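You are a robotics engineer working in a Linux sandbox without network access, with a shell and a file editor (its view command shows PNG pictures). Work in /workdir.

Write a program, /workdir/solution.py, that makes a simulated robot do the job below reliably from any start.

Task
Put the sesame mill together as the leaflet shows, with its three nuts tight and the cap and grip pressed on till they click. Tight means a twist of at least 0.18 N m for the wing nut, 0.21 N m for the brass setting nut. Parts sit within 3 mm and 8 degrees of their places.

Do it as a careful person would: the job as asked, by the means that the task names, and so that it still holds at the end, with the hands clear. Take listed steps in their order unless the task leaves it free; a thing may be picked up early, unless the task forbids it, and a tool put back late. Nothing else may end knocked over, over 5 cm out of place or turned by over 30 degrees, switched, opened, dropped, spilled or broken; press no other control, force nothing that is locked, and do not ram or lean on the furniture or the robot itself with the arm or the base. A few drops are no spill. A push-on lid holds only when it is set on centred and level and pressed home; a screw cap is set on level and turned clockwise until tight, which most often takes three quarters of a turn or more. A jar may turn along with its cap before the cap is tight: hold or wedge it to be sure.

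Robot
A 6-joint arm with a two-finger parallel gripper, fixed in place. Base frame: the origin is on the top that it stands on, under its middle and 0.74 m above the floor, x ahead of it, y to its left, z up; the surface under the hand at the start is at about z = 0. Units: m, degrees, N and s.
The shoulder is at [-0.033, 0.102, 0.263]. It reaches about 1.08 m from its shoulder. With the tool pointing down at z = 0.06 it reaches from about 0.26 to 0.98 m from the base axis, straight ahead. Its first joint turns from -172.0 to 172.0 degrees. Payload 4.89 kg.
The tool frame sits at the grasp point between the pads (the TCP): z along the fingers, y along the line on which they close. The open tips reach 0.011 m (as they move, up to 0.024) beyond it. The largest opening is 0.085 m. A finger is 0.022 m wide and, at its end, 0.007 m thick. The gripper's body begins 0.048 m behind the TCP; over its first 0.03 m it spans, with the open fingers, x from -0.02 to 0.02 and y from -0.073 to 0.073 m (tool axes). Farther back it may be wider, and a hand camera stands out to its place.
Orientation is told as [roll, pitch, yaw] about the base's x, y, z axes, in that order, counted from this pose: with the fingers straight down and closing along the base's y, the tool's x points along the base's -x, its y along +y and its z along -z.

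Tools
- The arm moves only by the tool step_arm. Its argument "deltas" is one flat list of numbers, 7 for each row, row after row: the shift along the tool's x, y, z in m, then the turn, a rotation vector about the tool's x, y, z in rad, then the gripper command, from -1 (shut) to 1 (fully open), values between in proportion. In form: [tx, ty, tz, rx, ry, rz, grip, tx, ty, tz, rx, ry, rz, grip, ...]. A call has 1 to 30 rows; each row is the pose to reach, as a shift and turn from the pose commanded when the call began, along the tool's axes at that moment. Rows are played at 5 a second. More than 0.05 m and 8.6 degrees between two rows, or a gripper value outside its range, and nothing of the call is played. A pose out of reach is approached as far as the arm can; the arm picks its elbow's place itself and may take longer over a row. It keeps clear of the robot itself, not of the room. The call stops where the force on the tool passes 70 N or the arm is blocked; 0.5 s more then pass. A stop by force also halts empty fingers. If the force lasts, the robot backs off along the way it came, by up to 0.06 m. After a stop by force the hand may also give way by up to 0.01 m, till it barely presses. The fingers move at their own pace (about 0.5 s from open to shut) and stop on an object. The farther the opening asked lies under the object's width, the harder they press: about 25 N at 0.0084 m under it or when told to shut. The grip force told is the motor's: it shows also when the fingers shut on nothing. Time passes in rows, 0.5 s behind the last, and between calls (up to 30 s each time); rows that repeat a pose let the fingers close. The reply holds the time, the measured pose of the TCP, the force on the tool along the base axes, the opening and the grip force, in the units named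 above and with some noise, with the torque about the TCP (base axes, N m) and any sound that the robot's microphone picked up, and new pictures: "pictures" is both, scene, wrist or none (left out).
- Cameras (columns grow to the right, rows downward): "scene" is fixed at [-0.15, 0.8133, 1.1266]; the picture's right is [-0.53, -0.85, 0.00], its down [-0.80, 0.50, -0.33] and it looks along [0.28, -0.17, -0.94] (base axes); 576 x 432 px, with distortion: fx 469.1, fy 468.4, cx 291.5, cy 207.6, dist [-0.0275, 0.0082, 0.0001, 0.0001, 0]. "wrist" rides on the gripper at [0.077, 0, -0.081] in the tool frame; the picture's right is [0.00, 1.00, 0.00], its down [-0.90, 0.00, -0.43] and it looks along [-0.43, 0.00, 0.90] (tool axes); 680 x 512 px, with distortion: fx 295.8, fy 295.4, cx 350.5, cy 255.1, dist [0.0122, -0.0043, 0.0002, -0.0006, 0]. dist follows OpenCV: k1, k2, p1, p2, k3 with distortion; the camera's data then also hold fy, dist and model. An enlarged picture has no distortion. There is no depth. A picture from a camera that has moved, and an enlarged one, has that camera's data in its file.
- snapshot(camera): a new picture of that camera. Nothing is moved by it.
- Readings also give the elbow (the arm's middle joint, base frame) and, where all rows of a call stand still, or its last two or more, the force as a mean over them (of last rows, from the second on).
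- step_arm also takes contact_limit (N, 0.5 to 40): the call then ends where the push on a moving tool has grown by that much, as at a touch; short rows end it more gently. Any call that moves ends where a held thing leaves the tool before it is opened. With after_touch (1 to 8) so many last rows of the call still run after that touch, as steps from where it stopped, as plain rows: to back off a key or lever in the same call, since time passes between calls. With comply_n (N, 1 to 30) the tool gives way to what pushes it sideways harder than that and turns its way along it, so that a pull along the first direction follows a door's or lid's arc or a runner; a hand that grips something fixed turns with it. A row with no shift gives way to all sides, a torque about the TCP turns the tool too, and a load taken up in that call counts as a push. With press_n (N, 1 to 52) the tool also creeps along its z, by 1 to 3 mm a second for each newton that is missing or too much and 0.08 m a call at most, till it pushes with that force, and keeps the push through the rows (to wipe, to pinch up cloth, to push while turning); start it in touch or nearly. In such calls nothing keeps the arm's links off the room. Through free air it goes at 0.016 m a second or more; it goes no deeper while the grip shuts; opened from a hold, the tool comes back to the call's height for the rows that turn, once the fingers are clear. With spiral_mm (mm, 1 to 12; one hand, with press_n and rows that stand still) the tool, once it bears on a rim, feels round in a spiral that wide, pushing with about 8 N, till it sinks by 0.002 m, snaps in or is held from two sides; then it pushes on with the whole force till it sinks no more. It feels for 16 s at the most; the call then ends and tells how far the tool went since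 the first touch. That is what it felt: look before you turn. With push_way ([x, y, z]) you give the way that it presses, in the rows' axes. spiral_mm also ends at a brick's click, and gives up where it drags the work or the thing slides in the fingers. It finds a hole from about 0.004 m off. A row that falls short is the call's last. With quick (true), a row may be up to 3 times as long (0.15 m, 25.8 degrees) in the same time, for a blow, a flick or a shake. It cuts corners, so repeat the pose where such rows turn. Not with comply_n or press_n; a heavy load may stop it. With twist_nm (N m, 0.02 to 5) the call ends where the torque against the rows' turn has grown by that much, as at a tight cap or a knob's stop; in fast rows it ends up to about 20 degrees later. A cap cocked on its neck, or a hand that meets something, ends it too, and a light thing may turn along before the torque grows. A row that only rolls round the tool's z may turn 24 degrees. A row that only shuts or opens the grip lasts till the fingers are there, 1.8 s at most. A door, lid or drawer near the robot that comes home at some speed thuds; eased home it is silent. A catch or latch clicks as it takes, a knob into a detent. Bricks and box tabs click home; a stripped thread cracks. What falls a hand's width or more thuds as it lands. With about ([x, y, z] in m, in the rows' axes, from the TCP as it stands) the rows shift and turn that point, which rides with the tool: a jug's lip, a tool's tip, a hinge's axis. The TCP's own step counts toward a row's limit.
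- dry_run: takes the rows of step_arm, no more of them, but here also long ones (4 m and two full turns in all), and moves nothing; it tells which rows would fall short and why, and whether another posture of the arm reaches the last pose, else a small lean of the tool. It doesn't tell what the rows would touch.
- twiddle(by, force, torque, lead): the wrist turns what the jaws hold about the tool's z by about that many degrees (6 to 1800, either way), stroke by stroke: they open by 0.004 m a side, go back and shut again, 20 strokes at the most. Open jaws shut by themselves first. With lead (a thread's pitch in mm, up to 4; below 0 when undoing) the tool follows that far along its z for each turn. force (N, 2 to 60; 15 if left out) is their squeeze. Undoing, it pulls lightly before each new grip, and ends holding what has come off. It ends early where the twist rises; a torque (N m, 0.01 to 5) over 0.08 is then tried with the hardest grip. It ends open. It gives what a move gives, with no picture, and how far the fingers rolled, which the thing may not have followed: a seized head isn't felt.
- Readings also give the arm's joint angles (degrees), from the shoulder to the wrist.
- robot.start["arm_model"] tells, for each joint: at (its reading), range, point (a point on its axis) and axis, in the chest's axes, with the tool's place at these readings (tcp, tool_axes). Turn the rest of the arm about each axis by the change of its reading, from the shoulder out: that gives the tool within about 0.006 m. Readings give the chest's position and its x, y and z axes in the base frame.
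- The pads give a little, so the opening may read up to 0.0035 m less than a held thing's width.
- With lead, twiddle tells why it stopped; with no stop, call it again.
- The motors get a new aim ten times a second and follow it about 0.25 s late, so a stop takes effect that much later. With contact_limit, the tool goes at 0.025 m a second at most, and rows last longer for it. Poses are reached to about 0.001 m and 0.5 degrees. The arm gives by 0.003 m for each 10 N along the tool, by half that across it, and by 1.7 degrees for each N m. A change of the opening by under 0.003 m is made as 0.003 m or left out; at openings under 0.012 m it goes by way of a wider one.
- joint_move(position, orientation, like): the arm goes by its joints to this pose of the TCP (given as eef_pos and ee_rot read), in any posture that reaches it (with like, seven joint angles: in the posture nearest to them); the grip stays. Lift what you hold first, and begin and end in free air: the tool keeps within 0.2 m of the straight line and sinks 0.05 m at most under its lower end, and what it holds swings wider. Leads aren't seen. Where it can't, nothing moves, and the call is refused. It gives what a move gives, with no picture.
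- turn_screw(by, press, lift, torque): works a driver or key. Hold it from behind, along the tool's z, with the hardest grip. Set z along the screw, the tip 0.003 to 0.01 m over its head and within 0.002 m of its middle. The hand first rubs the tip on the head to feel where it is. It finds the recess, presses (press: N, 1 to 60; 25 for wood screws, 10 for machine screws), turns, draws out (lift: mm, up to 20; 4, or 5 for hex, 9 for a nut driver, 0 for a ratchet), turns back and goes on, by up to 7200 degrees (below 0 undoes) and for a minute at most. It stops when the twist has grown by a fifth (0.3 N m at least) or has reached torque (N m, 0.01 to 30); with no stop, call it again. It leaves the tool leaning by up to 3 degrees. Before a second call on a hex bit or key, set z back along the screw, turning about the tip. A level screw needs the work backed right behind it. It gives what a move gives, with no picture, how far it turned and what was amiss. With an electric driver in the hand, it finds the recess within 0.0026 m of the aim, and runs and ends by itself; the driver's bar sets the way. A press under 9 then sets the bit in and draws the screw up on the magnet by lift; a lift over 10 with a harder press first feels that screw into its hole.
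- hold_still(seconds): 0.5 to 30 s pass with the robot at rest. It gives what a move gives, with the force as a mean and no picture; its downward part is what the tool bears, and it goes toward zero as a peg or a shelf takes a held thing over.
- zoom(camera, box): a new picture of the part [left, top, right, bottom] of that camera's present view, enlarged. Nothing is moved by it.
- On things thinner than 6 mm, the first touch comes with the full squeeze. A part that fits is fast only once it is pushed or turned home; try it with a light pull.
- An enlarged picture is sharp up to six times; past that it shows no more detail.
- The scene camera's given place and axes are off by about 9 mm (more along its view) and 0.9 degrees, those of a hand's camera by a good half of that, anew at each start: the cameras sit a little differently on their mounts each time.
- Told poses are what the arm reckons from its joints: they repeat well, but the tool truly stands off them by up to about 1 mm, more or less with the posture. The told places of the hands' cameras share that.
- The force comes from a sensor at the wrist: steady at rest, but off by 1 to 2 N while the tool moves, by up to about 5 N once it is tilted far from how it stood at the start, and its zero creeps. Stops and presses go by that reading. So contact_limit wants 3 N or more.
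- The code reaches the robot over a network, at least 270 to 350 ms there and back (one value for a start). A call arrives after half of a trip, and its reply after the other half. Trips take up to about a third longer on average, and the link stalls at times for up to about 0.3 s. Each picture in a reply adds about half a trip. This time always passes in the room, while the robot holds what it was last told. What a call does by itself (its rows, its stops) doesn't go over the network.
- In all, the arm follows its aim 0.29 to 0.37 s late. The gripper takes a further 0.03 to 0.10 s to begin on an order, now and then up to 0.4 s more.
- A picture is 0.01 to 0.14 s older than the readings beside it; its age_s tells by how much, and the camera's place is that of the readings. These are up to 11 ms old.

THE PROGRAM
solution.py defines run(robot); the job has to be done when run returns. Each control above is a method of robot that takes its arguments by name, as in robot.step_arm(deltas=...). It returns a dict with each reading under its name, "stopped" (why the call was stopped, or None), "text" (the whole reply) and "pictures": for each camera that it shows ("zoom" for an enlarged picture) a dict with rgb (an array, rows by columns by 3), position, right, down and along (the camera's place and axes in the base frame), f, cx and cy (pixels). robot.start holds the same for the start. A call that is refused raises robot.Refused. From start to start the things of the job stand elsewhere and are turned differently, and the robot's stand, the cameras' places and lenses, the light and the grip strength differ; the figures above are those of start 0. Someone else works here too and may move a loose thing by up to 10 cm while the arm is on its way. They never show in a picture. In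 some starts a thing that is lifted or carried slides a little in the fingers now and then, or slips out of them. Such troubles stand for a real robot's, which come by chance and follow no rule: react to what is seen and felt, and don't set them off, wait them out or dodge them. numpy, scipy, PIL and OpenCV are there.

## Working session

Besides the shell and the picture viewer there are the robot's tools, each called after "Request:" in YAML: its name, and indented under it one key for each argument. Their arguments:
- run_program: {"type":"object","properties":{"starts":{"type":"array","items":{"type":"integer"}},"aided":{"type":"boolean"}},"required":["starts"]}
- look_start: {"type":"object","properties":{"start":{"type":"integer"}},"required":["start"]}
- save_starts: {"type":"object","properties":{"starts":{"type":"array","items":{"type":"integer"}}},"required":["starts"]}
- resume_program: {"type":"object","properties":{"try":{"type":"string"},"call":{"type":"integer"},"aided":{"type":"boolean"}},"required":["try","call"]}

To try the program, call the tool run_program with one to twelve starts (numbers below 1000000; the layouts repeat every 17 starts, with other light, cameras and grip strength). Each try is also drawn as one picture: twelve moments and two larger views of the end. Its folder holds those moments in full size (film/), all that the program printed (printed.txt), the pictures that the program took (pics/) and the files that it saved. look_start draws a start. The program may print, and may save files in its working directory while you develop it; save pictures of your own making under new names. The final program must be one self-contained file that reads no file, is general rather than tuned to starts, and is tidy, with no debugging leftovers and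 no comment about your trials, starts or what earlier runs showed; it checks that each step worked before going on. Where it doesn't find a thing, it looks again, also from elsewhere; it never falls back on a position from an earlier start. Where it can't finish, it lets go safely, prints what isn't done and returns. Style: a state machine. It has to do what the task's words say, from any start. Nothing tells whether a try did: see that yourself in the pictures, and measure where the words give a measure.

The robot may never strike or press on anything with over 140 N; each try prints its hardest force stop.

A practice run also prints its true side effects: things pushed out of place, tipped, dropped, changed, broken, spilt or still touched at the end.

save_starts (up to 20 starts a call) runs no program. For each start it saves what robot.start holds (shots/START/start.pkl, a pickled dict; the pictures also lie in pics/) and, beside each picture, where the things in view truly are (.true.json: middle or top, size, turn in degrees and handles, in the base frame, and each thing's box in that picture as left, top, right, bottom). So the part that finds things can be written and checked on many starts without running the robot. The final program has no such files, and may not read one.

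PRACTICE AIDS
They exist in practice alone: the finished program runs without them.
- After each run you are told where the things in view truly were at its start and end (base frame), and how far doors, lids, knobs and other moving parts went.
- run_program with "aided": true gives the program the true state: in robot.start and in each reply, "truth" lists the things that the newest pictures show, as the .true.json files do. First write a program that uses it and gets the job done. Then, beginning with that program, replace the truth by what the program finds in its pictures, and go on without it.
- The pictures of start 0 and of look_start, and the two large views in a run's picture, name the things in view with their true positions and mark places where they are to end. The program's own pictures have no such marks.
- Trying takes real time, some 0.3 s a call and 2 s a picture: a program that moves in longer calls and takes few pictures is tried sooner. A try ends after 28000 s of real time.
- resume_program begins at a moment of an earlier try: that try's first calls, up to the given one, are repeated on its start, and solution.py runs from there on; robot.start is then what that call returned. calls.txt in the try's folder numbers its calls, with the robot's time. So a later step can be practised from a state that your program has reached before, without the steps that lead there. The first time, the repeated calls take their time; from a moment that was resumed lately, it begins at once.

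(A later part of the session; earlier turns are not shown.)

Request:
run_program:
  starts: [120,121,122,123,124,125,126,127,128,129,130,131]

```text
start 120: the program ran to its end; ended at 1577 s after 600 calls; force stops 0; side effects: none; picture: runs/040_start120/film.png
truly, at the start (base frame, m): meal drawer middle [0.164, 0.486, 0.017], turned -81.0 degrees; short brass bush middle [0.156, 0.704, 0.007], turned -51.0 degrees; lower grinding disc middle [0.074, 0.898, 0.006], turned -54.0 degrees; mill runner middle [0.072, 0.813, 0.033], turned -96.0 degrees; mill housing middle [0.294, 0.941, 0.022], turned -118.0 degrees; white spacer middle [0.097, 0.294, 0.006], turned -129.0 degrees; white spacer middle [0.409, 0.313, 0.006], turned -76.0 degrees; steel hopper middle [0.255, 0.773, 0.016], turned -76.0 degrees; mill crank middle [0.316, 0.311, 0.012], turned -99.0 degrees; blue collar middle [0.218, 0.35, 0.004], turned -63.0 degrees; wing nut middle [0.299, 0.412, 0.01], turned -93.0 degrees; wing nut middle [0.254, 0.405, 0.01], turned -103.0 degrees; crank grip middle [0.096, 0.387, 0.018], turned -112.0 degrees; brass setting nut middle [0.053, 0.574, 0.007], turned -104.0 degrees; axle cap middle [0.078, 0.34, 0.008], turned -117.0 degrees; mill leaflet middle [0.496, 0.687, 0.133], turned -91.0 degrees
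truly, at the end (base frame, m): meal drawer middle [0.239, 0.6, 0.025], turned -90.0 degrees; mill runner middle [0.25, 0.6, 0.1], turned -148.0 degrees; mill housing middle [0.25, 0.599, 0.076], turned 90.0 degrees; white spacer middle [0.25, 0.664, 0.068], turned 78.0 degrees; white spacer middle [0.251, 0.536, 0.068], turned -16.0 degrees; steel hopper middle [0.251, 0.6, 0.102], turned -77.0 degrees; mill crank middle [0.25, 0.566, 0.134], turned -90.0 degrees; blue collar middle [0.251, 0.6, 0.138], turned -42.0 degrees; wing nut middle [0.25, 0.536, 0.083], turned -138.0 degrees; wing nut middle [0.25, 0.664, 0.083], turned -137.0 degrees; crank grip middle [0.25, 0.528, 0.152], turned -112.0 degrees; brass setting nut middle [0.25, 0.6, 0.149], turned -137.0 degrees; axle cap middle [0.25, 0.6, 0.168], turned -117.0 degrees; mill leaflet middle [0.496, 0.687, 0.133], turned -91.0 degrees
runner: the arm was stopped on its way: stopped in row 4: the held thing left the tool; the commanded pose is now the measured one
The mill is together.

start 121: the program ran to its end; ended at 1575 s after 598 calls; force stops 0; side effects: none; picture: runs/040_start121/film.png
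truly, at the start (base frame, m): meal drawer middle [0.218, 0.453, 0.017], turned -87.0 degrees; short brass bush middle [0.142, 0.675, 0.007], turned -103.0 degrees; lower grinding disc middle [0.085, 0.933, 0.006], turned -67.0 degrees; mill runner middle [0.152, 0.808, 0.033], turned -60.0 degrees; mill housing middle [0.289, 0.926, 0.022], turned -71.0 degrees; white spacer middle [0.194, 0.196, 0.006], turned -107.0 degrees; white spacer middle [0.325, 0.238, 0.006], turned -88.0 degrees; steel hopper middle [0.277, 0.756, 0.016], turned -90.0 degrees; mill crank middle [0.297, 0.331, 0.012], turned -74.0 degrees; blue collar middle [0.072, 0.358, 0.004], turned -103.0 degrees; wing nut middle [0.191, 0.369, 0.01], turned -111.0 degrees; wing nut middle [0.096, 0.408, 0.01], turned -69.0 degrees; crank grip middle [0.145, 0.375, 0.018], turned -77.0 degrees; brass setting nut middle [0.088, 0.484, 0.007], turned -102.0 degrees; axle cap middle [0.229, 0.33, 0.008], turned -99.0 degrees; mill leaflet middle [0.451, 0.613, 0.133], turned -93.0 degrees
truly, at the end (base frame, m): meal drawer middle [0.239, 0.6, 0.025], turned -90.0 degrees; mill runner middle [0.251, 0.6, 0.1], turned -29.0 degrees; mill housing middle [0.25, 0.6, 0.076], turned -90.0 degrees; white spacer middle [0.25, 0.664, 0.068], turned -32.0 degrees; white spacer middle [0.251, 0.536, 0.068], turned -13.0 degrees; steel hopper middle [0.251, 0.6, 0.102], turned -91.0 degrees; mill crank middle [0.251, 0.565, 0.134], turned -90.0 degrees; blue collar middle [0.25, 0.6, 0.138], turned -135.0 degrees; wing nut middle [0.25, 0.664, 0.083], turned -139.0 degrees; wing nut middle [0.25, 0.536, 0.083], turned -137.0 degrees; crank grip middle [0.251, 0.528, 0.152], turned -76.0 degrees; brass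 setting nut middle [0.25, 0.6, 0.149], turned -87.0 degrees; axle cap middle [0.25, 0.6, 0.168], turned -84.0 degrees; mill leaflet middle [0.451, 0.613, 0.133], turned -93.0 degrees
runner: it is no longer where it was
The mill is together.

start 122: the program ran to its end; ended at 1498 s after 567 calls; force stops 0; side effects: none; picture: runs/040_start122/film.png
truly, at the start (base frame, m): meal drawer middle [0.188, 0.466, 0.017], turned -106.0 degrees; short brass bush middle [0.112, 0.704, 0.007], turned -117.0 degrees; lower grinding disc middle [0.033, 0.795, 0.006], turned -130.0 degrees; mill runner middle [0.169, 0.829, 0.033], turned -82.0 degrees; mill housing middle [0.387, 0.895, 0.022], turned -94.0 degrees; white spacer middle [0.211, 0.236, 0.006], turned -81.0 degrees; white spacer middle [0.27, 0.218, 0.006], turned -78.0 degrees; steel hopper middle [0.276, 0.721, 0.016], turned -79.0 degrees; mill crank middle [0.382, 0.384, 0.012], turned -58.0 degrees; blue collar middle [0.215, 0.317, 0.004], turned -66.0 degrees; wing nut middle [0.328, 0.474, 0.01], turned -120.0 degrees; wing nut middle [0.307, 0.401, 0.01], turned -122.0 degrees; crank grip middle [0.05, 0.52, 0.018], turned -96.0 degrees; brass setting nut middle [0.1, 0.572, 0.007], turned -98.0 degrees; axle cap middle [0.264, 0.359, 0.008], turned -121.0 degrees
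truly, at the end (base frame, m): meal drawer middle [0.238, 0.601, 0.025], turned -90.0 degrees; mill runner middle [0.25, 0.6, 0.1], turned -88.0 degrees; mill housing middle [0.25, 0.6, 0.076], turned 90.0 degrees; white spacer middle [0.25, 0.664, 0.068], turned -66.0 degrees; white spacer middle [0.25, 0.536, 0.068], turned -4.0 degrees; steel hopper middle [0.25, 0.6, 0.102], turned -81.0 degrees; mill crank middle [0.251, 0.566, 0.134], turned -89.0 degrees; blue collar middle [0.25, 0.6, 0.138], turned -53.0 degrees; wing nut middle [0.25, 0.664, 0.083], turned -137.0 degrees; wing nut middle [0.25, 0.536, 0.083], turned -138.0 degrees; crank grip middle [0.251, 0.529, 0.152], turned -110.0 degrees; brass setting nut middle [0.25, 0.6, 0.149], turned 49.0 degrees; axle cap middle [0.25, 0.6, 0.168], turned -106.0 degrees
The mill is together.

start 123: the program ran to its end; ended at 1395 s after 533 calls; force stops 0; side effects: none; picture: runs/040_start123/film.png
truly, at the start (base frame, m): meal drawer middle [0.322, 0.489, 0.017], turned -108.0 degrees; short brass bush middle [0.067, 0.678, 0.007], turned -90.0 degrees; lower grinding disc middle [0.101, 0.906, 0.006], turned -76.0 degrees; mill runner middle [0.138, 0.795, 0.033], turned -73.0 degrees; mill housing middle [0.219, 0.954, 0.022], turned -71.0 degrees; white spacer middle [0.079, 0.22, 0.006], turned -56.0 degrees; white spacer middle [0.394, 0.284, 0.006], turned -96.0 degrees; steel hopper middle [0.277, 0.722, 0.016], turned -88.0 degrees; mill crank middle [0.386, 0.37, 0.012], turned -93.0 degrees; blue collar middle [0.272, 0.319, 0.004], turned -128.0 degrees; wing nut middle [0.331, 0.397, 0.01], turned -118.0 degrees; wing nut middle [0.318, 0.335, 0.01], turned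 -89.0 degrees; crank grip middle [0.212, 0.425, 0.018], turned -98.0 degrees; brass setting nut middle [0.071, 0.58, 0.007], turned -77.0 degrees; axle cap middle [0.256, 0.384, 0.008], turned -77.0 degrees; thumb nut middle [0.223, 0.126, 0.009], turned 180.0 degrees
truly, at the end (base frame, m): meal drawer middle [0.239, 0.601, 0.025], turned -90.0 degrees; mill runner middle [0.251, 0.6, 0.1], turned -88.0 degrees; mill housing middle [0.251, 0.6, 0.076], turned 90.0 degrees; white spacer middle [0.251, 0.664, 0.068], turned -56.0 degrees; white spacer middle [0.25, 0.536, 0.068], turned -20.0 degrees; steel hopper middle [0.251, 0.6, 0.102], turned -87.0 degrees; mill crank middle [0.252, 0.566, 0.134], turned -88.0 degrees; blue collar middle [0.25, 0.6, 0.138], turned -83.0 degrees; wing nut middle [0.25, 0.664, 0.083], turned -140.0 degrees; wing nut middle [0.25, 0.536, 0.083], turned -141.0 degrees; crank grip middle [0.253, 0.528, 0.152], turned -98.0 degrees; brass setting nut middle [0.25, 0.6, 0.149], turned -63.0 degrees; axle cap middle [0.25, 0.6, 0.168], turned -17.0 degrees
The mill is together.

start 124: the program ran to its end; ended at 1657 s after 609 calls; force stops 0; side effects: none; picture: runs/040_start124/film.png
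truly, at the start (base frame, m): meal drawer middle [0.344, 0.494, 0.017], turned -112.0 degrees; short brass bush middle [0.083, 0.743, 0.007], turned -121.0 degrees; lower grinding disc middle [0.155, 0.863, 0.006], turned -58.0 degrees; mill runner middle [0.07, 0.829, 0.033], turned -82.0 degrees; mill housing middle [0.28, 0.937, 0.022], turned -64.0 degrees; white spacer middle [0.216, 0.236, 0.006], turned -76.0 degrees; white spacer middle [0.411, 0.251, 0.006], turned -97.0 degrees; steel hopper middle [0.369, 0.681, 0.016], turned -75.0 degrees; mill crank middle [0.267, 0.355, 0.012], turned -92.0 degrees; blue collar middle [0.08, 0.355, 0.004], turned -61.0 degrees; wing nut middle [0.098, 0.425, 0.01], turned -79.0 degrees; wing nut middle [0.323, 0.401, 0.01], turned -87.0 degrees; crank grip middle [0.188, 0.505, 0.018], turned -67.0 degrees; brass setting nut middle [0.12, 0.491, 0.007], turned -113.0 degrees; axle cap middle [0.177, 0.374, 0.008], turned -93.0 degrees; mill leaflet middle [0.55, 0.578, 0.133], turned -91.0 degrees
truly, at the end (base frame, m): meal drawer middle [0.239, 0.6, 0.025], turned -90.0 degrees; mill runner middle [0.25, 0.6, 0.1], turned -149.0 degrees; mill housing middle [0.251, 0.6, 0.076], turned 90.0 degrees; white spacer middle [0.251, 0.663, 0.068], turned -61.0 degrees; white spacer middle [0.251, 0.536, 0.068], turned -22.0 degrees; steel hopper middle [0.25, 0.6, 0.102], turned -49.0 degrees; mill crank middle [0.25, 0.566, 0.134], turned -90.0 degrees; blue collar middle [0.25, 0.6, 0.138], turned -93.0 degrees; wing nut middle [0.25, 0.536, 0.083], turned 44.0 degrees; wing nut middle [0.25, 0.664, 0.083], turned -139.0 degrees; crank grip middle [0.25, 0.528, 0.152], turned -68.0 degrees; brass setting nut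 middle [0.25, 0.6, 0.149], turned -86.0 degrees; axle cap middle [0.25, 0.6, 0.168], turned -94.0 degrees
runner: it has moved in the fingers
first wing nut: it is not between the pads
hopper: the arm was stopped on its way: stopped in row 5: the held thing left the tool; the commanded pose is now the measured one
hopper: it has left the fingers
The mill is together.

start 125: the program ran to its end; ended at 1464 s after 550 calls; force stops 0; side effects: none; picture: runs/040_start125/film.png
truly, at the start (base frame, m): meal drawer middle [0.208, 0.484, 0.017], turned -77.0 degrees; short brass bush middle [0.252, 0.755, 0.007], turned -89.0 degrees; lower grinding disc middle [0.111, 0.894, 0.006], turned -81.0 degrees; mill runner middle [0.081, 0.77, 0.033], turned -68.0 degrees; mill housing middle [0.272, 0.919, 0.022], turned -100.0 degrees; white spacer middle [0.343, 0.261, 0.006], turned -60.0 degrees; white spacer middle [0.232, 0.325, 0.006], turned -67.0 degrees; steel hopper middle [0.368, 0.686, 0.016], turned -102.0 degrees; mill crank middle [0.386, 0.419, 0.012], turned -124.0 degrees; blue collar middle [0.061, 0.351, 0.004], turned -61.0 degrees; wing nut middle [0.3, 0.381, 0.01], turned -77.0 degrees; wing nut middle [0.104, 0.296, 0.01], turned -90.0 degrees; crank grip middle [0.112, 0.394, 0.018], turned -110.0 degrees; brass setting nut middle [0.104, 0.51, 0.007], turned -112.0 degrees; axle cap middle [0.21, 0.275, 0.008], turned -118.0 degrees
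truly, at the end (base frame, m): meal drawer middle [0.238, 0.601, 0.025], turned -90.0 degrees; mill runner middle [0.25, 0.6, 0.1], turned -89.0 degrees; mill housing middle [0.25, 0.601, 0.076], turned -90.0 degrees; white spacer middle [0.25, 0.536, 0.068], turned 15.0 degrees; white spacer middle [0.25, 0.664, 0.068], turned 159.0 degrees; steel hopper middle [0.25, 0.601, 0.102], turned -71.0 degrees; mill crank middle [0.251, 0.566, 0.134], turned -89.0 degrees; blue collar middle [0.25, 0.6, 0.138], turned -47.0 degrees; wing nut middle [0.25, 0.536, 0.083], turned -138.0 degrees; wing nut middle [0.25, 0.664, 0.083], turned -116.0 degrees; crank grip middle [0.252, 0.528, 0.152], turned -108.0 degrees; brass setting nut middle [0.25, 0.6, 0.149], turned -118.0 degrees; axle cap middle [0.25, 0.6, 0.168], turned -65.0 degrees
hopper: it is not between the pads
The mill is together.

start 126: the program ran to its end; ended at 1671 s after 614 calls; force stops 0; side effects: none; picture: runs/040_start126/film.png
truly, at the start (base frame, m): meal drawer middle [0.253, 0.438, 0.017], turned -85.0 degrees; short brass bush middle [0.111, 0.643, 0.007], turned -86.0 degrees; lower grinding disc middle [0.187, 0.91, 0.006], turned -94.0 degrees; mill runner middle [0.102, 0.816, 0.033], turned -76.0 degrees; mill housing middle [0.338, 0.942, 0.022], turned -66.0 degrees; white spacer middle [0.125, 0.372, 0.006], turned -52.0 degrees; white spacer middle [0.374, 0.37, 0.006], turned -94.0 degrees; steel hopper middle [0.262, 0.767, 0.016], turned -87.0 degrees; mill crank middle [0.354, 0.456, 0.012], turned -97.0 degrees; blue collar middle [0.25, 0.291, 0.004], turned -79.0 degrees; wing nut middle [0.234, 0.353, 0.01], turned -109.0 degrees; wing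 nut middle [0.074, 0.353, 0.01], turned -60.0 degrees; crank grip middle [0.086, 0.419, 0.018], turned -73.0 degrees; brass setting nut middle [0.147, 0.484, 0.007], turned -115.0 degrees; axle cap middle [0.039, 0.411, 0.008], turned -74.0 degrees
truly, at the end (base frame, m): meal drawer middle [0.239, 0.599, 0.025], turned -90.0 degrees; mill runner middle [0.251, 0.6, 0.1], turned -89.0 degrees; mill housing middle [0.25, 0.6, 0.076], turned 90.0 degrees; white spacer middle [0.25, 0.535, 0.068], turned 9.0 degrees; white spacer middle [0.251, 0.663, 0.068], turned 142.0 degrees; steel hopper middle [0.25, 0.6, 0.102], turned -101.0 degrees; mill crank middle [0.251, 0.566, 0.134], turned -89.0 degrees; blue collar middle [0.25, 0.6, 0.138], turned -21.0 degrees; wing nut middle [0.25, 0.664, 0.083], turned -139.0 degrees; wing nut middle [0.25, 0.536, 0.083], turned -134.0 degrees; crank grip middle [0.252, 0.528, 0.152], turned -88.0 degrees; brass setting nut middle [0.25, 0.6, 0.149], turned -104.0 degrees; axle cap middle [0.25, 0.6, 0.168], turned -44.0 degrees
first spacer: the arm was stopped on its way: stopped in row 8: the held thing left the tool; the commanded pose is now the measured one
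hopper: the arm was stopped on its way: stopped in row 6: the held thing left the tool; the commanded pose is now the measured one
crank: the arm was stopped on its way: stopped in row 6: the held thing left the tool; the commanded pose is now the measured one
The mill is together.

start 127: the program ran to its end; ended at 1795 s after 663 calls; force stops 0; side effects: none; picture: runs/040_start127/film.png
truly, at the start (base frame, m): meal drawer middle [0.57, 0.114, 0.017], turned -120.0 degrees; short brass bush middle [0.6, 0.432, 0.007], turned -151.0 degrees; lower grinding disc middle [0.714, 0.589, 0.006], turned -149.0 degrees; mill runner middle [0.619, 0.51, 0.033], turned -148.0 degrees; mill housing middle [0.859, 0.486, 0.022], turned -108.0 degrees; white spacer middle [0.373, 0.022, 0.006], turned -102.0 degrees; white spacer middle [0.407, -0.055, 0.006], turned -97.0 degrees; steel hopper middle [0.688, 0.33, 0.016], turned -121.0 degrees; mill crank middle [0.449, 0.012, 0.012], turned -118.0 degrees; blue collar middle [0.342, 0.057, 0.004], turned -129.0 degrees; wing nut middle [0.449, 0.159, 0.01], turned -152.0 degrees; wing nut middle [0.431, 0.097, 0.01], turned -166.0 degrees; crank grip middle [0.338, 0.241, 0.018], turned -121.0 degrees; brass setting nut middle [0.489, 0.24, 0.007], turned -167.0 degrees; axle cap middle [0.381, 0.076, 0.008], turned -121.0 degrees
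truly, at the end (base frame, m): meal drawer middle [0.593, 0.256, 0.025], turned -135.0 degrees; mill runner middle [0.601, 0.248, 0.1], turned 103.0 degrees; mill housing middle [0.602, 0.248, 0.076], turned 45.0 degrees; white spacer middle [0.647, 0.293, 0.068], turned 139.0 degrees; white spacer middle [0.555, 0.202, 0.068], turned 28.0 degrees; steel hopper middle [0.602, 0.247, 0.102], turned -115.0 degrees; mill crank middle [0.576, 0.224, 0.134], turned -138.0 degrees; blue collar middle [0.601, 0.248, 0.138], turned -114.0 degrees; wing nut middle [0.556, 0.202, 0.083], turned 173.0 degrees; wing nut middle [0.646, 0.293, 0.083], turned 176.0 degrees; crank grip middle [0.549, 0.199, 0.152], turned -120.0 degrees; brass setting nut middle [0.601, 0.247, 0.149], turned -136.0 degrees; axle cap middle [0.601, 0.247, 0.168], turned -91.0 degrees; mill leaflet middle [0.742, -0.017, 0.133], turned -143.0 degrees
runner: the arm was stopped on its way: stopped in row 9: the held thing left the tool; the commanded pose is now the measured one
housing: it has left the fingers
The mill is together.

start 128: the program ran to its end; ended at 1583 s after 612 calls; force stops 0; side effects: none; picture: runs/040_start128/film.png
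truly, at the start (base frame, m): meal drawer middle [0.298, 0.447, 0.017], turned -94.0 degrees; short brass bush middle [0.051, 0.668, 0.007], turned -129.0 degrees; lower grinding disc middle [0.169, 0.794, 0.006], turned -101.0 degrees; mill runner middle [0.059, 0.801, 0.033], turned -93.0 degrees; mill housing middle [0.281, 0.955, 0.022], turned -77.0 degrees; white spacer middle [0.228, 0.225, 0.006], turned -68.0 degrees; steel hopper middle [0.279, 0.765, 0.016], turned -82.0 degrees; mill crank middle [0.304, 0.352, 0.012], turned -76.0 degrees; blue collar middle [0.238, 0.349, 0.004], turned -61.0 degrees; wing nut middle [0.093, 0.479, 0.01], turned -100.0 degrees; wing nut middle [0.096, 0.423, 0.01], turned -78.0 degrees; crank grip middle [0.137, 0.511, 0.018], turned -108.0 degrees; brass setting nut middle [0.081, 0.576, 0.007], turned -88.0 degrees; axle cap middle [0.203, 0.4, 0.008], turned -113.0 degrees
truly, at the end (base frame, m): meal drawer middle [0.239, 0.601, 0.025], turned -90.0 degrees; mill runner middle [0.25, 0.6, 0.1], turned -148.0 degrees; mill housing middle [0.251, 0.6, 0.076], turned 90.0 degrees; white spacer middle [0.25, 0.664, 0.068], turned 129.0 degrees; white spacer middle [0.25, 0.536, 0.068], turned -144.0 degrees; steel hopper middle [0.25, 0.6, 0.102], turned -83.0 degrees; mill crank middle [0.251, 0.566, 0.134], turned -89.0 degrees; blue collar middle [0.25, 0.6, 0.138], turned -77.0 degrees; wing nut middle [0.25, 0.664, 0.083], turned -139.0 degrees; wing nut middle [0.25, 0.536, 0.083], turned -138.0 degrees; crank grip middle [0.251, 0.528, 0.152], turned -122.0 degrees; brass setting nut middle [0.25, 0.6, 0.149], turned 11.0 degrees; axle cap middle [0.25, 0.6, 0.168], turned -99.0 degrees
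runner: it is no longer where it was
The mill is together.

start 129: the program ran to its end; ended at 803 s after 213 calls; force stops 0; side effects: none; picture: runs/040_start129/film.png
truly, at the start (base frame, m): meal drawer middle [0.26, 0.48, 0.017], turned -126.0 degrees; short brass bush middle [0.187, 0.674, 0.007], turned -58.0 degrees; lower grinding disc middle [0.154, 0.909, 0.006], turned -71.0 degrees; mill runner middle [0.057, 0.783, 0.033], turned -79.0 degrees; mill housing middle [0.359, 0.93, 0.022], turned -98.0 degrees; white spacer middle [0.147, 0.228, 0.006], turned -113.0 degrees; white spacer middle [0.362, 0.236, 0.006], turned -128.0 degrees; steel hopper middle [0.364, 0.649, 0.016], turned -59.0 degrees; mill crank middle [0.352, 0.311, 0.012], turned -91.0 degrees; blue collar middle [0.168, 0.386, 0.004], turned -55.0 degrees; wing nut middle [0.302, 0.344, 0.01], turned -116.0 degrees; wing nut middle [0.186, 0.307, 0.01], turned -83.0 degrees; crank grip middle [0.102, 0.355, 0.018], turned -85.0 degrees; brass setting nut middle [0.153, 0.511, 0.007], turned -69.0 degrees; axle cap middle [0.033, 0.422, 0.008], turned -82.0 degrees
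truly, at the end (base frame, m): meal drawer middle [0.239, 0.6, 0.025], turned -90.0 degrees; short brass bush middle [0.191, 0.668, 0.007], turned -80.0 degrees; lower grinding disc middle [0.154, 0.909, 0.006], turned -71.0 degrees; mill runner middle [0.057, 0.783, 0.033], turned -79.0 degrees; mill housing middle [0.359, 0.93, 0.022], turned -98.0 degrees; white spacer middle [0.147, 0.228, 0.006], turned -113.0 degrees; white spacer middle [0.362, 0.236, 0.006], turned -128.0 degrees; steel hopper middle [0.364, 0.649, 0.016], turned -59.0 degrees; mill crank middle [0.352, 0.311, 0.012], turned -91.0 degrees; blue collar middle [0.168, 0.386, 0.004], turned -55.0 degrees; wing nut middle [0.302, 0.344, 0.01], turned -116.0 degrees; wing nut middle [0.186, 0.307, 0.01], turned -83.0 degrees; crank grip middle [0.102, 0.355, 0.018], turned -85.0 degrees; brass setting nut middle [0.153, 0.511, 0.007], turned -69.0 degrees; axle cap middle [0.033, 0.422, 0.008], turned -82.0 degrees; mill leaflet middle [0.55, 0.641, 0.133], turned -88.0 degrees
brass bush: it is not between the pads
brass bush: it is not between the pads
brass bush: the fingers have no room round it
brass bush: the fingers have no room round it
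brass bush: the fingers have no room round it
brass bush: the fingers have no room round it
brass bush: the fingers have no room round it
brass bush: the fingers have no room round it
brass bush: the fingers have no room round it
brass bush: the fingers have no room round it
Not done: brass bush, lower disc, runner, housing, first spacer, second spacer, first wing nut, second wing nut, hopper, crank, blue collar, brass setting nut, axle cap, crank grip

start 130: the program ran to its end; ended at 1488 s after 553 calls; force stops 0; side effects: none; picture: runs/040_start130/film.png
truly, at the start (base frame, m): meal drawer middle [0.26, 0.453, 0.017], turned -94.0 degrees; short brass bush middle [0.174, 0.787, 0.007], turned -81.0 degrees; lower grinding disc middle [0.064, 0.907, 0.006], turned -117.0 degrees; mill runner middle [0.061, 0.798, 0.033], turned -111.0 degrees; mill housing middle [0.188, 0.922, 0.022], turned -97.0 degrees; white spacer middle [0.207, 0.308, 0.006], turned -80.0 degrees; white spacer middle [0.405, 0.277, 0.006], turned -64.0 degrees; steel hopper middle [0.28, 0.736, 0.016], turned -123.0 degrees; mill crank middle [0.358, 0.44, 0.012], turned -96.0 degrees; blue collar middle [0.016, 0.372, 0.004], turned -105.0 degrees; wing nut middle [0.255, 0.337, 0.01], turned -120.0 degrees; wing nut middle [0.297, 0.375, 0.01], turned -100.0 degrees; crank grip middle [0.184, 0.387, 0.018], turned -105.0 degrees; brass setting nut middle [0.175, 0.524, 0.007], turned -107.0 degrees; axle cap middle [0.102, 0.384, 0.008], turned -60.0 degrees
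truly, at the end (base frame, m): meal drawer middle [0.239, 0.6, 0.025], turned -90.0 degrees; mill runner middle [0.25, 0.6, 0.1], turned -90.0 degrees; mill housing middle [0.25, 0.6, 0.076], turned -90.0 degrees; white spacer middle [0.25, 0.664, 0.068], turned 145.0 degrees; white spacer middle [0.25, 0.536, 0.068], turned -112.0 degrees; steel hopper middle [0.25, 0.601, 0.102], turned -124.0 degrees; mill crank middle [0.25, 0.566, 0.134], turned -91.0 degrees; blue collar middle [0.25, 0.6, 0.138], turned -123.0 degrees; wing nut middle [0.25, 0.664, 0.083], turned -147.0 degrees; wing nut middle [0.25, 0.536, 0.083], turned -141.0 degrees; crank grip middle [0.25, 0.528, 0.152], turned -104.0 degrees; brass setting nut middle [0.25, 0.6, 0.149], turned -79.0 degrees; axle cap middle [0.25, 0.6, 0.168], turned -60.0 degrees
first spacer: the arm was stopped on its way: stopped in row 19: the held thing left the tool; the commanded pose is now the measured one
The mill is together.

start 131: the program ran to its end; ended at 1448 s after 538 calls; force stops 0; side effects: none; picture: runs/040_start131/film.png
truly, at the start (base frame, m): meal drawer middle [0.33, 0.43, 0.017], turned -103.0 degrees; short brass bush middle [0.139, 0.73, 0.007], turned -87.0 degrees; lower grinding disc middle [0.077, 0.929, 0.006], turned -81.0 degrees; mill runner middle [0.074, 0.731, 0.033], turned -71.0 degrees; mill housing middle [0.216, 0.911, 0.022], turned -109.0 degrees; white spacer middle [0.156, 0.214, 0.006], turned -52.0 degrees; white spacer middle [0.247, 0.21, 0.006], turned -56.0 degrees; steel hopper middle [0.238, 0.721, 0.016], turned -70.0 degrees; mill crank middle [0.348, 0.309, 0.012], turned -83.0 degrees; blue collar middle [0.088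, 0.386, 0.004], turned -66.0 degrees; wing nut middle [0.196, 0.45, 0.01], turned -124.0 degrees; wing nut middle [0.104, 0.315, 0.01], turned -90.0 degrees; crank grip middle [0.232, 0.358, 0.018], turned -75.0 degrees; brass setting nut middle [0.109, 0.482, 0.007], turned -113.0 degrees; axle cap middle [0.024, 0.342, 0.008], turned -76.0 degrees; mill leaflet middle [0.468, 0.706, 0.133], turned -83.0 degrees
truly, at the end (base frame, m): meal drawer middle [0.239, 0.6, 0.025], turned -90.0 degrees; mill runner middle [0.25, 0.6, 0.1], turned -89.0 degrees; mill housing middle [0.25, 0.601, 0.076], turned 90.0 degrees; white spacer middle [0.25, 0.536, 0.068], turned -126.0 degrees; white spacer middle [0.25, 0.664, 0.068], turned -26.0 degrees; steel hopper middle [0.25, 0.6, 0.102], turned -85.0 degrees; mill crank middle [0.251, 0.566, 0.134], turned -89.0 degrees; blue collar middle [0.25, 0.6, 0.138], turned -82.0 degrees; wing nut middle [0.25, 0.664, 0.083], turned -137.0 degrees; wing nut middle [0.25, 0.536, 0.083], turned -146.0 degrees; crank grip middle [0.251, 0.528, 0.152], turned -60.0 degrees; brass setting nut middle [0.25, 0.6, 0.149], turned -117.0 degrees; axle cap middle [0.25, 0.6, 0.168], turned -103.0 degrees; mill leaflet middle [0.468, 0.706, 0.133], turned -83.0 degrees
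The mill is together.
```

```bash
cd /workdir; ls runs/040_start129; cat runs/040_start129/printed.txt; ls runs/040_start129/pics | wc -l; sed -n 1,110p runs/040_start129/calls.txt | cut -c1-170
```

```text
calls.txt
film
film.png
pics
printed.txt
solution.py
brass bush: it is not between the pads
brass bush: it is not between the pads
brass bush: the fingers have no room round it
brass bush: the fingers have no room round it
brass bush: the fingers have no room round it
brass bush: the fingers have no room round it
brass bush: the fingers have no room round it
brass bush: the fingers have no room round it
brass bush: the fingers have no room round it
brass bush: the fingers have no room round it
Not done: brass bush, lower disc, runner, housing, first spacer, second spacer, first wing nut, second wing nut, hopper, crank, blue collar, brass setting nut, axle cap, crank grip
146
1 0.2 s snapshot
2 1.5 s step_arm
3 4.2 s step_arm
4 4.5 s zoom
5 11.5 s step_arm
6 11.8 s zoom
7 15.1 s step_arm
8 15.4 s zoom
9 18.7 s step_arm
10 19.0 s zoom
11 22.3 s step_arm
12 22.6 s zoom
13 25.9 s step_arm
14 26.2 s zoom
15 29.5 s step_arm
16 29.8 s zoom
17 33.9 s step_arm
18 34.2 s zoom
19 37.9 s step_arm
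20 38.2 s zoom
21 41.3 s step_arm
22 41.6 s zoom
23 44.3 s step_arm
24 44.6 s zoom
25 47.4 s step_arm
26 47.7 s zoom
27 50.0 s step_arm
28 50.3 s zoom
29 53.2 s step_arm
30 53.7 s zoom
31 56.2 s step_arm
32 56.5 s zoom
33 59.2 s step_arm
34 59.6 s zoom
35 62.9 s step_arm
36 63.2 s zoom
37 77.1 s dry_run
38 78.3 s joint_move
39 82.0 s step_arm
40 82.3 s zoom
41 86.5 s step_arm
42 88.0 s step_arm
43 90.0 s step_arm
44 94.6 s step_arm
45 94.9 s zoom
46 96.7 s step_arm
47 98.9 s step_arm
48 100.8 s step_arm
49 102.2 s step_arm
50 103.5 s step_arm
51 105.0 s step_arm
52 106.4 s step_arm
53 108.7 s step_arm
54 109.9 s joint_move
55 113.4 s step_arm
56 116.3 s step_arm
57 122.3 s step_arm
58 124.7 s step_arm
59 127.1 s step_arm
60 127.4 s zoom
61 151.4 s dry_run
62 152.6 s joint_move
63 156.5 s step_arm
64 160.3 s step_arm
65 161.8 s step_arm
66 163.1 s hold_still
67 165.1 s step_arm
68 166.5 s step_arm
69 169.2 s step_arm
70 173.3 s step_arm
71 173.7 s zoom
72 177.0 s step_arm
73 177.3 s zoom
74 184.7 s step_arm
75 185.0 s zoom
76 191.4 s step_arm
77 191.6 s zoom
78 197.7 s step_arm
79 198.1 s zoom
80 227.0 s dry_run
81 231.4 s step_arm
82 235.1 s step_arm
83 236.7 s step_arm
84 237.9 s hold_still
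85 239.9 s step_arm
86 241.2 s step_arm
87 244.0 s step_arm
88 247.3 s step_arm
89 247.6 s zoom
90 250.9 s step_arm
91 251.3 s zoom
92 258.7 s step_arm
93 259.0 s zoom
94 265.3 s step_arm
95 265.6 s zoom
96 271.8 s step_arm
97 272.1 s zoom
98 303.2 s hold_still
99 304.6 s step_arm
100 306.0 s step_arm
101 308.1 s step_arm
102 312.2 s step_arm
103 312.6 s zoom
104 315.9 s step_arm
105 316.2 s zoom
106 323.2 s step_arm
107 323.5 s zoom
108 329.6 s step_arm
109 329.9 s zoom
110 336.1 s step_arm
```

View /workdir/runs/040_start129/film.png

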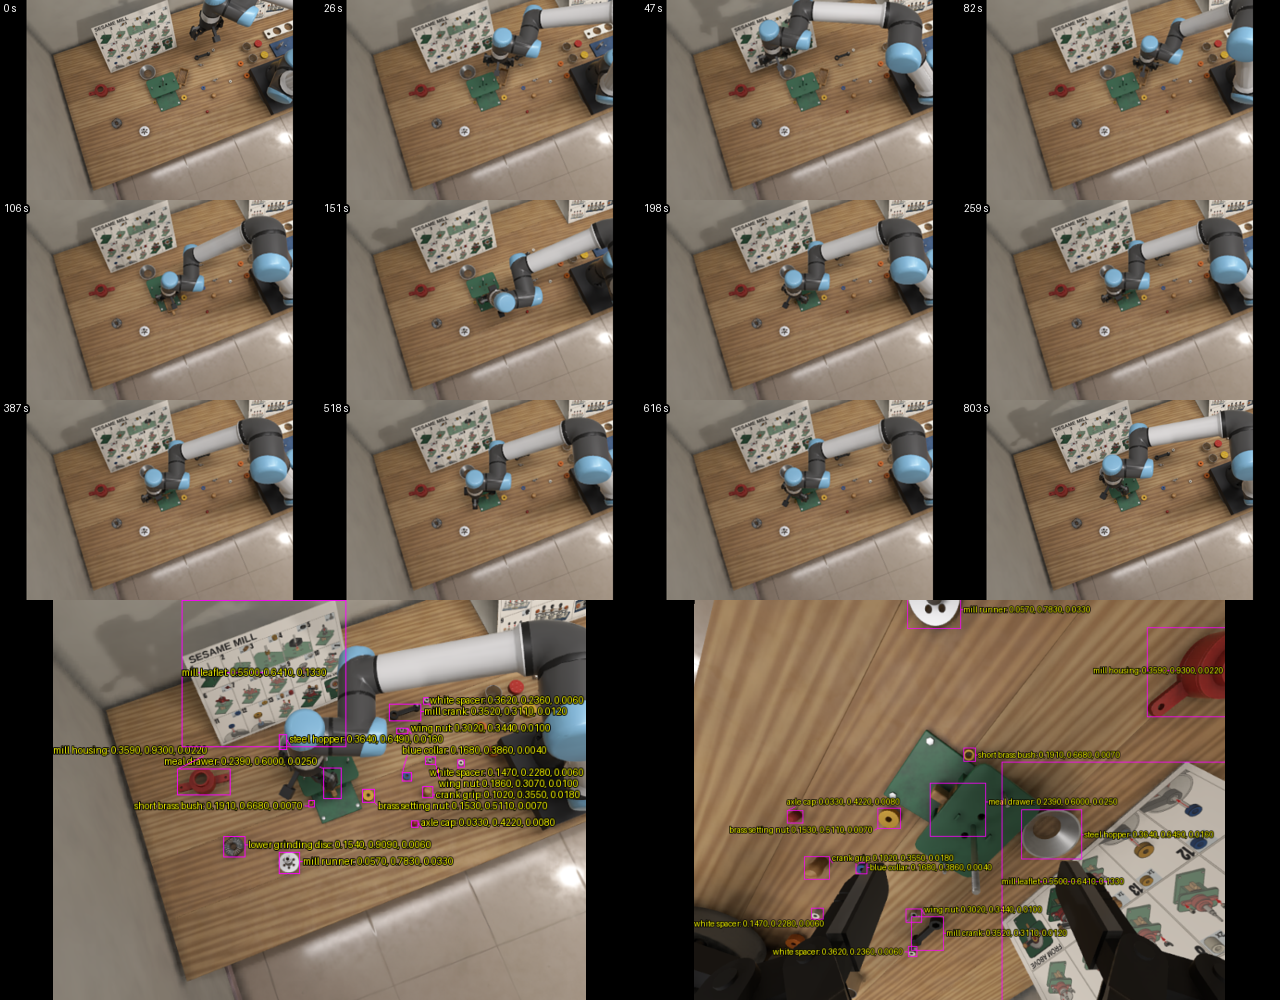

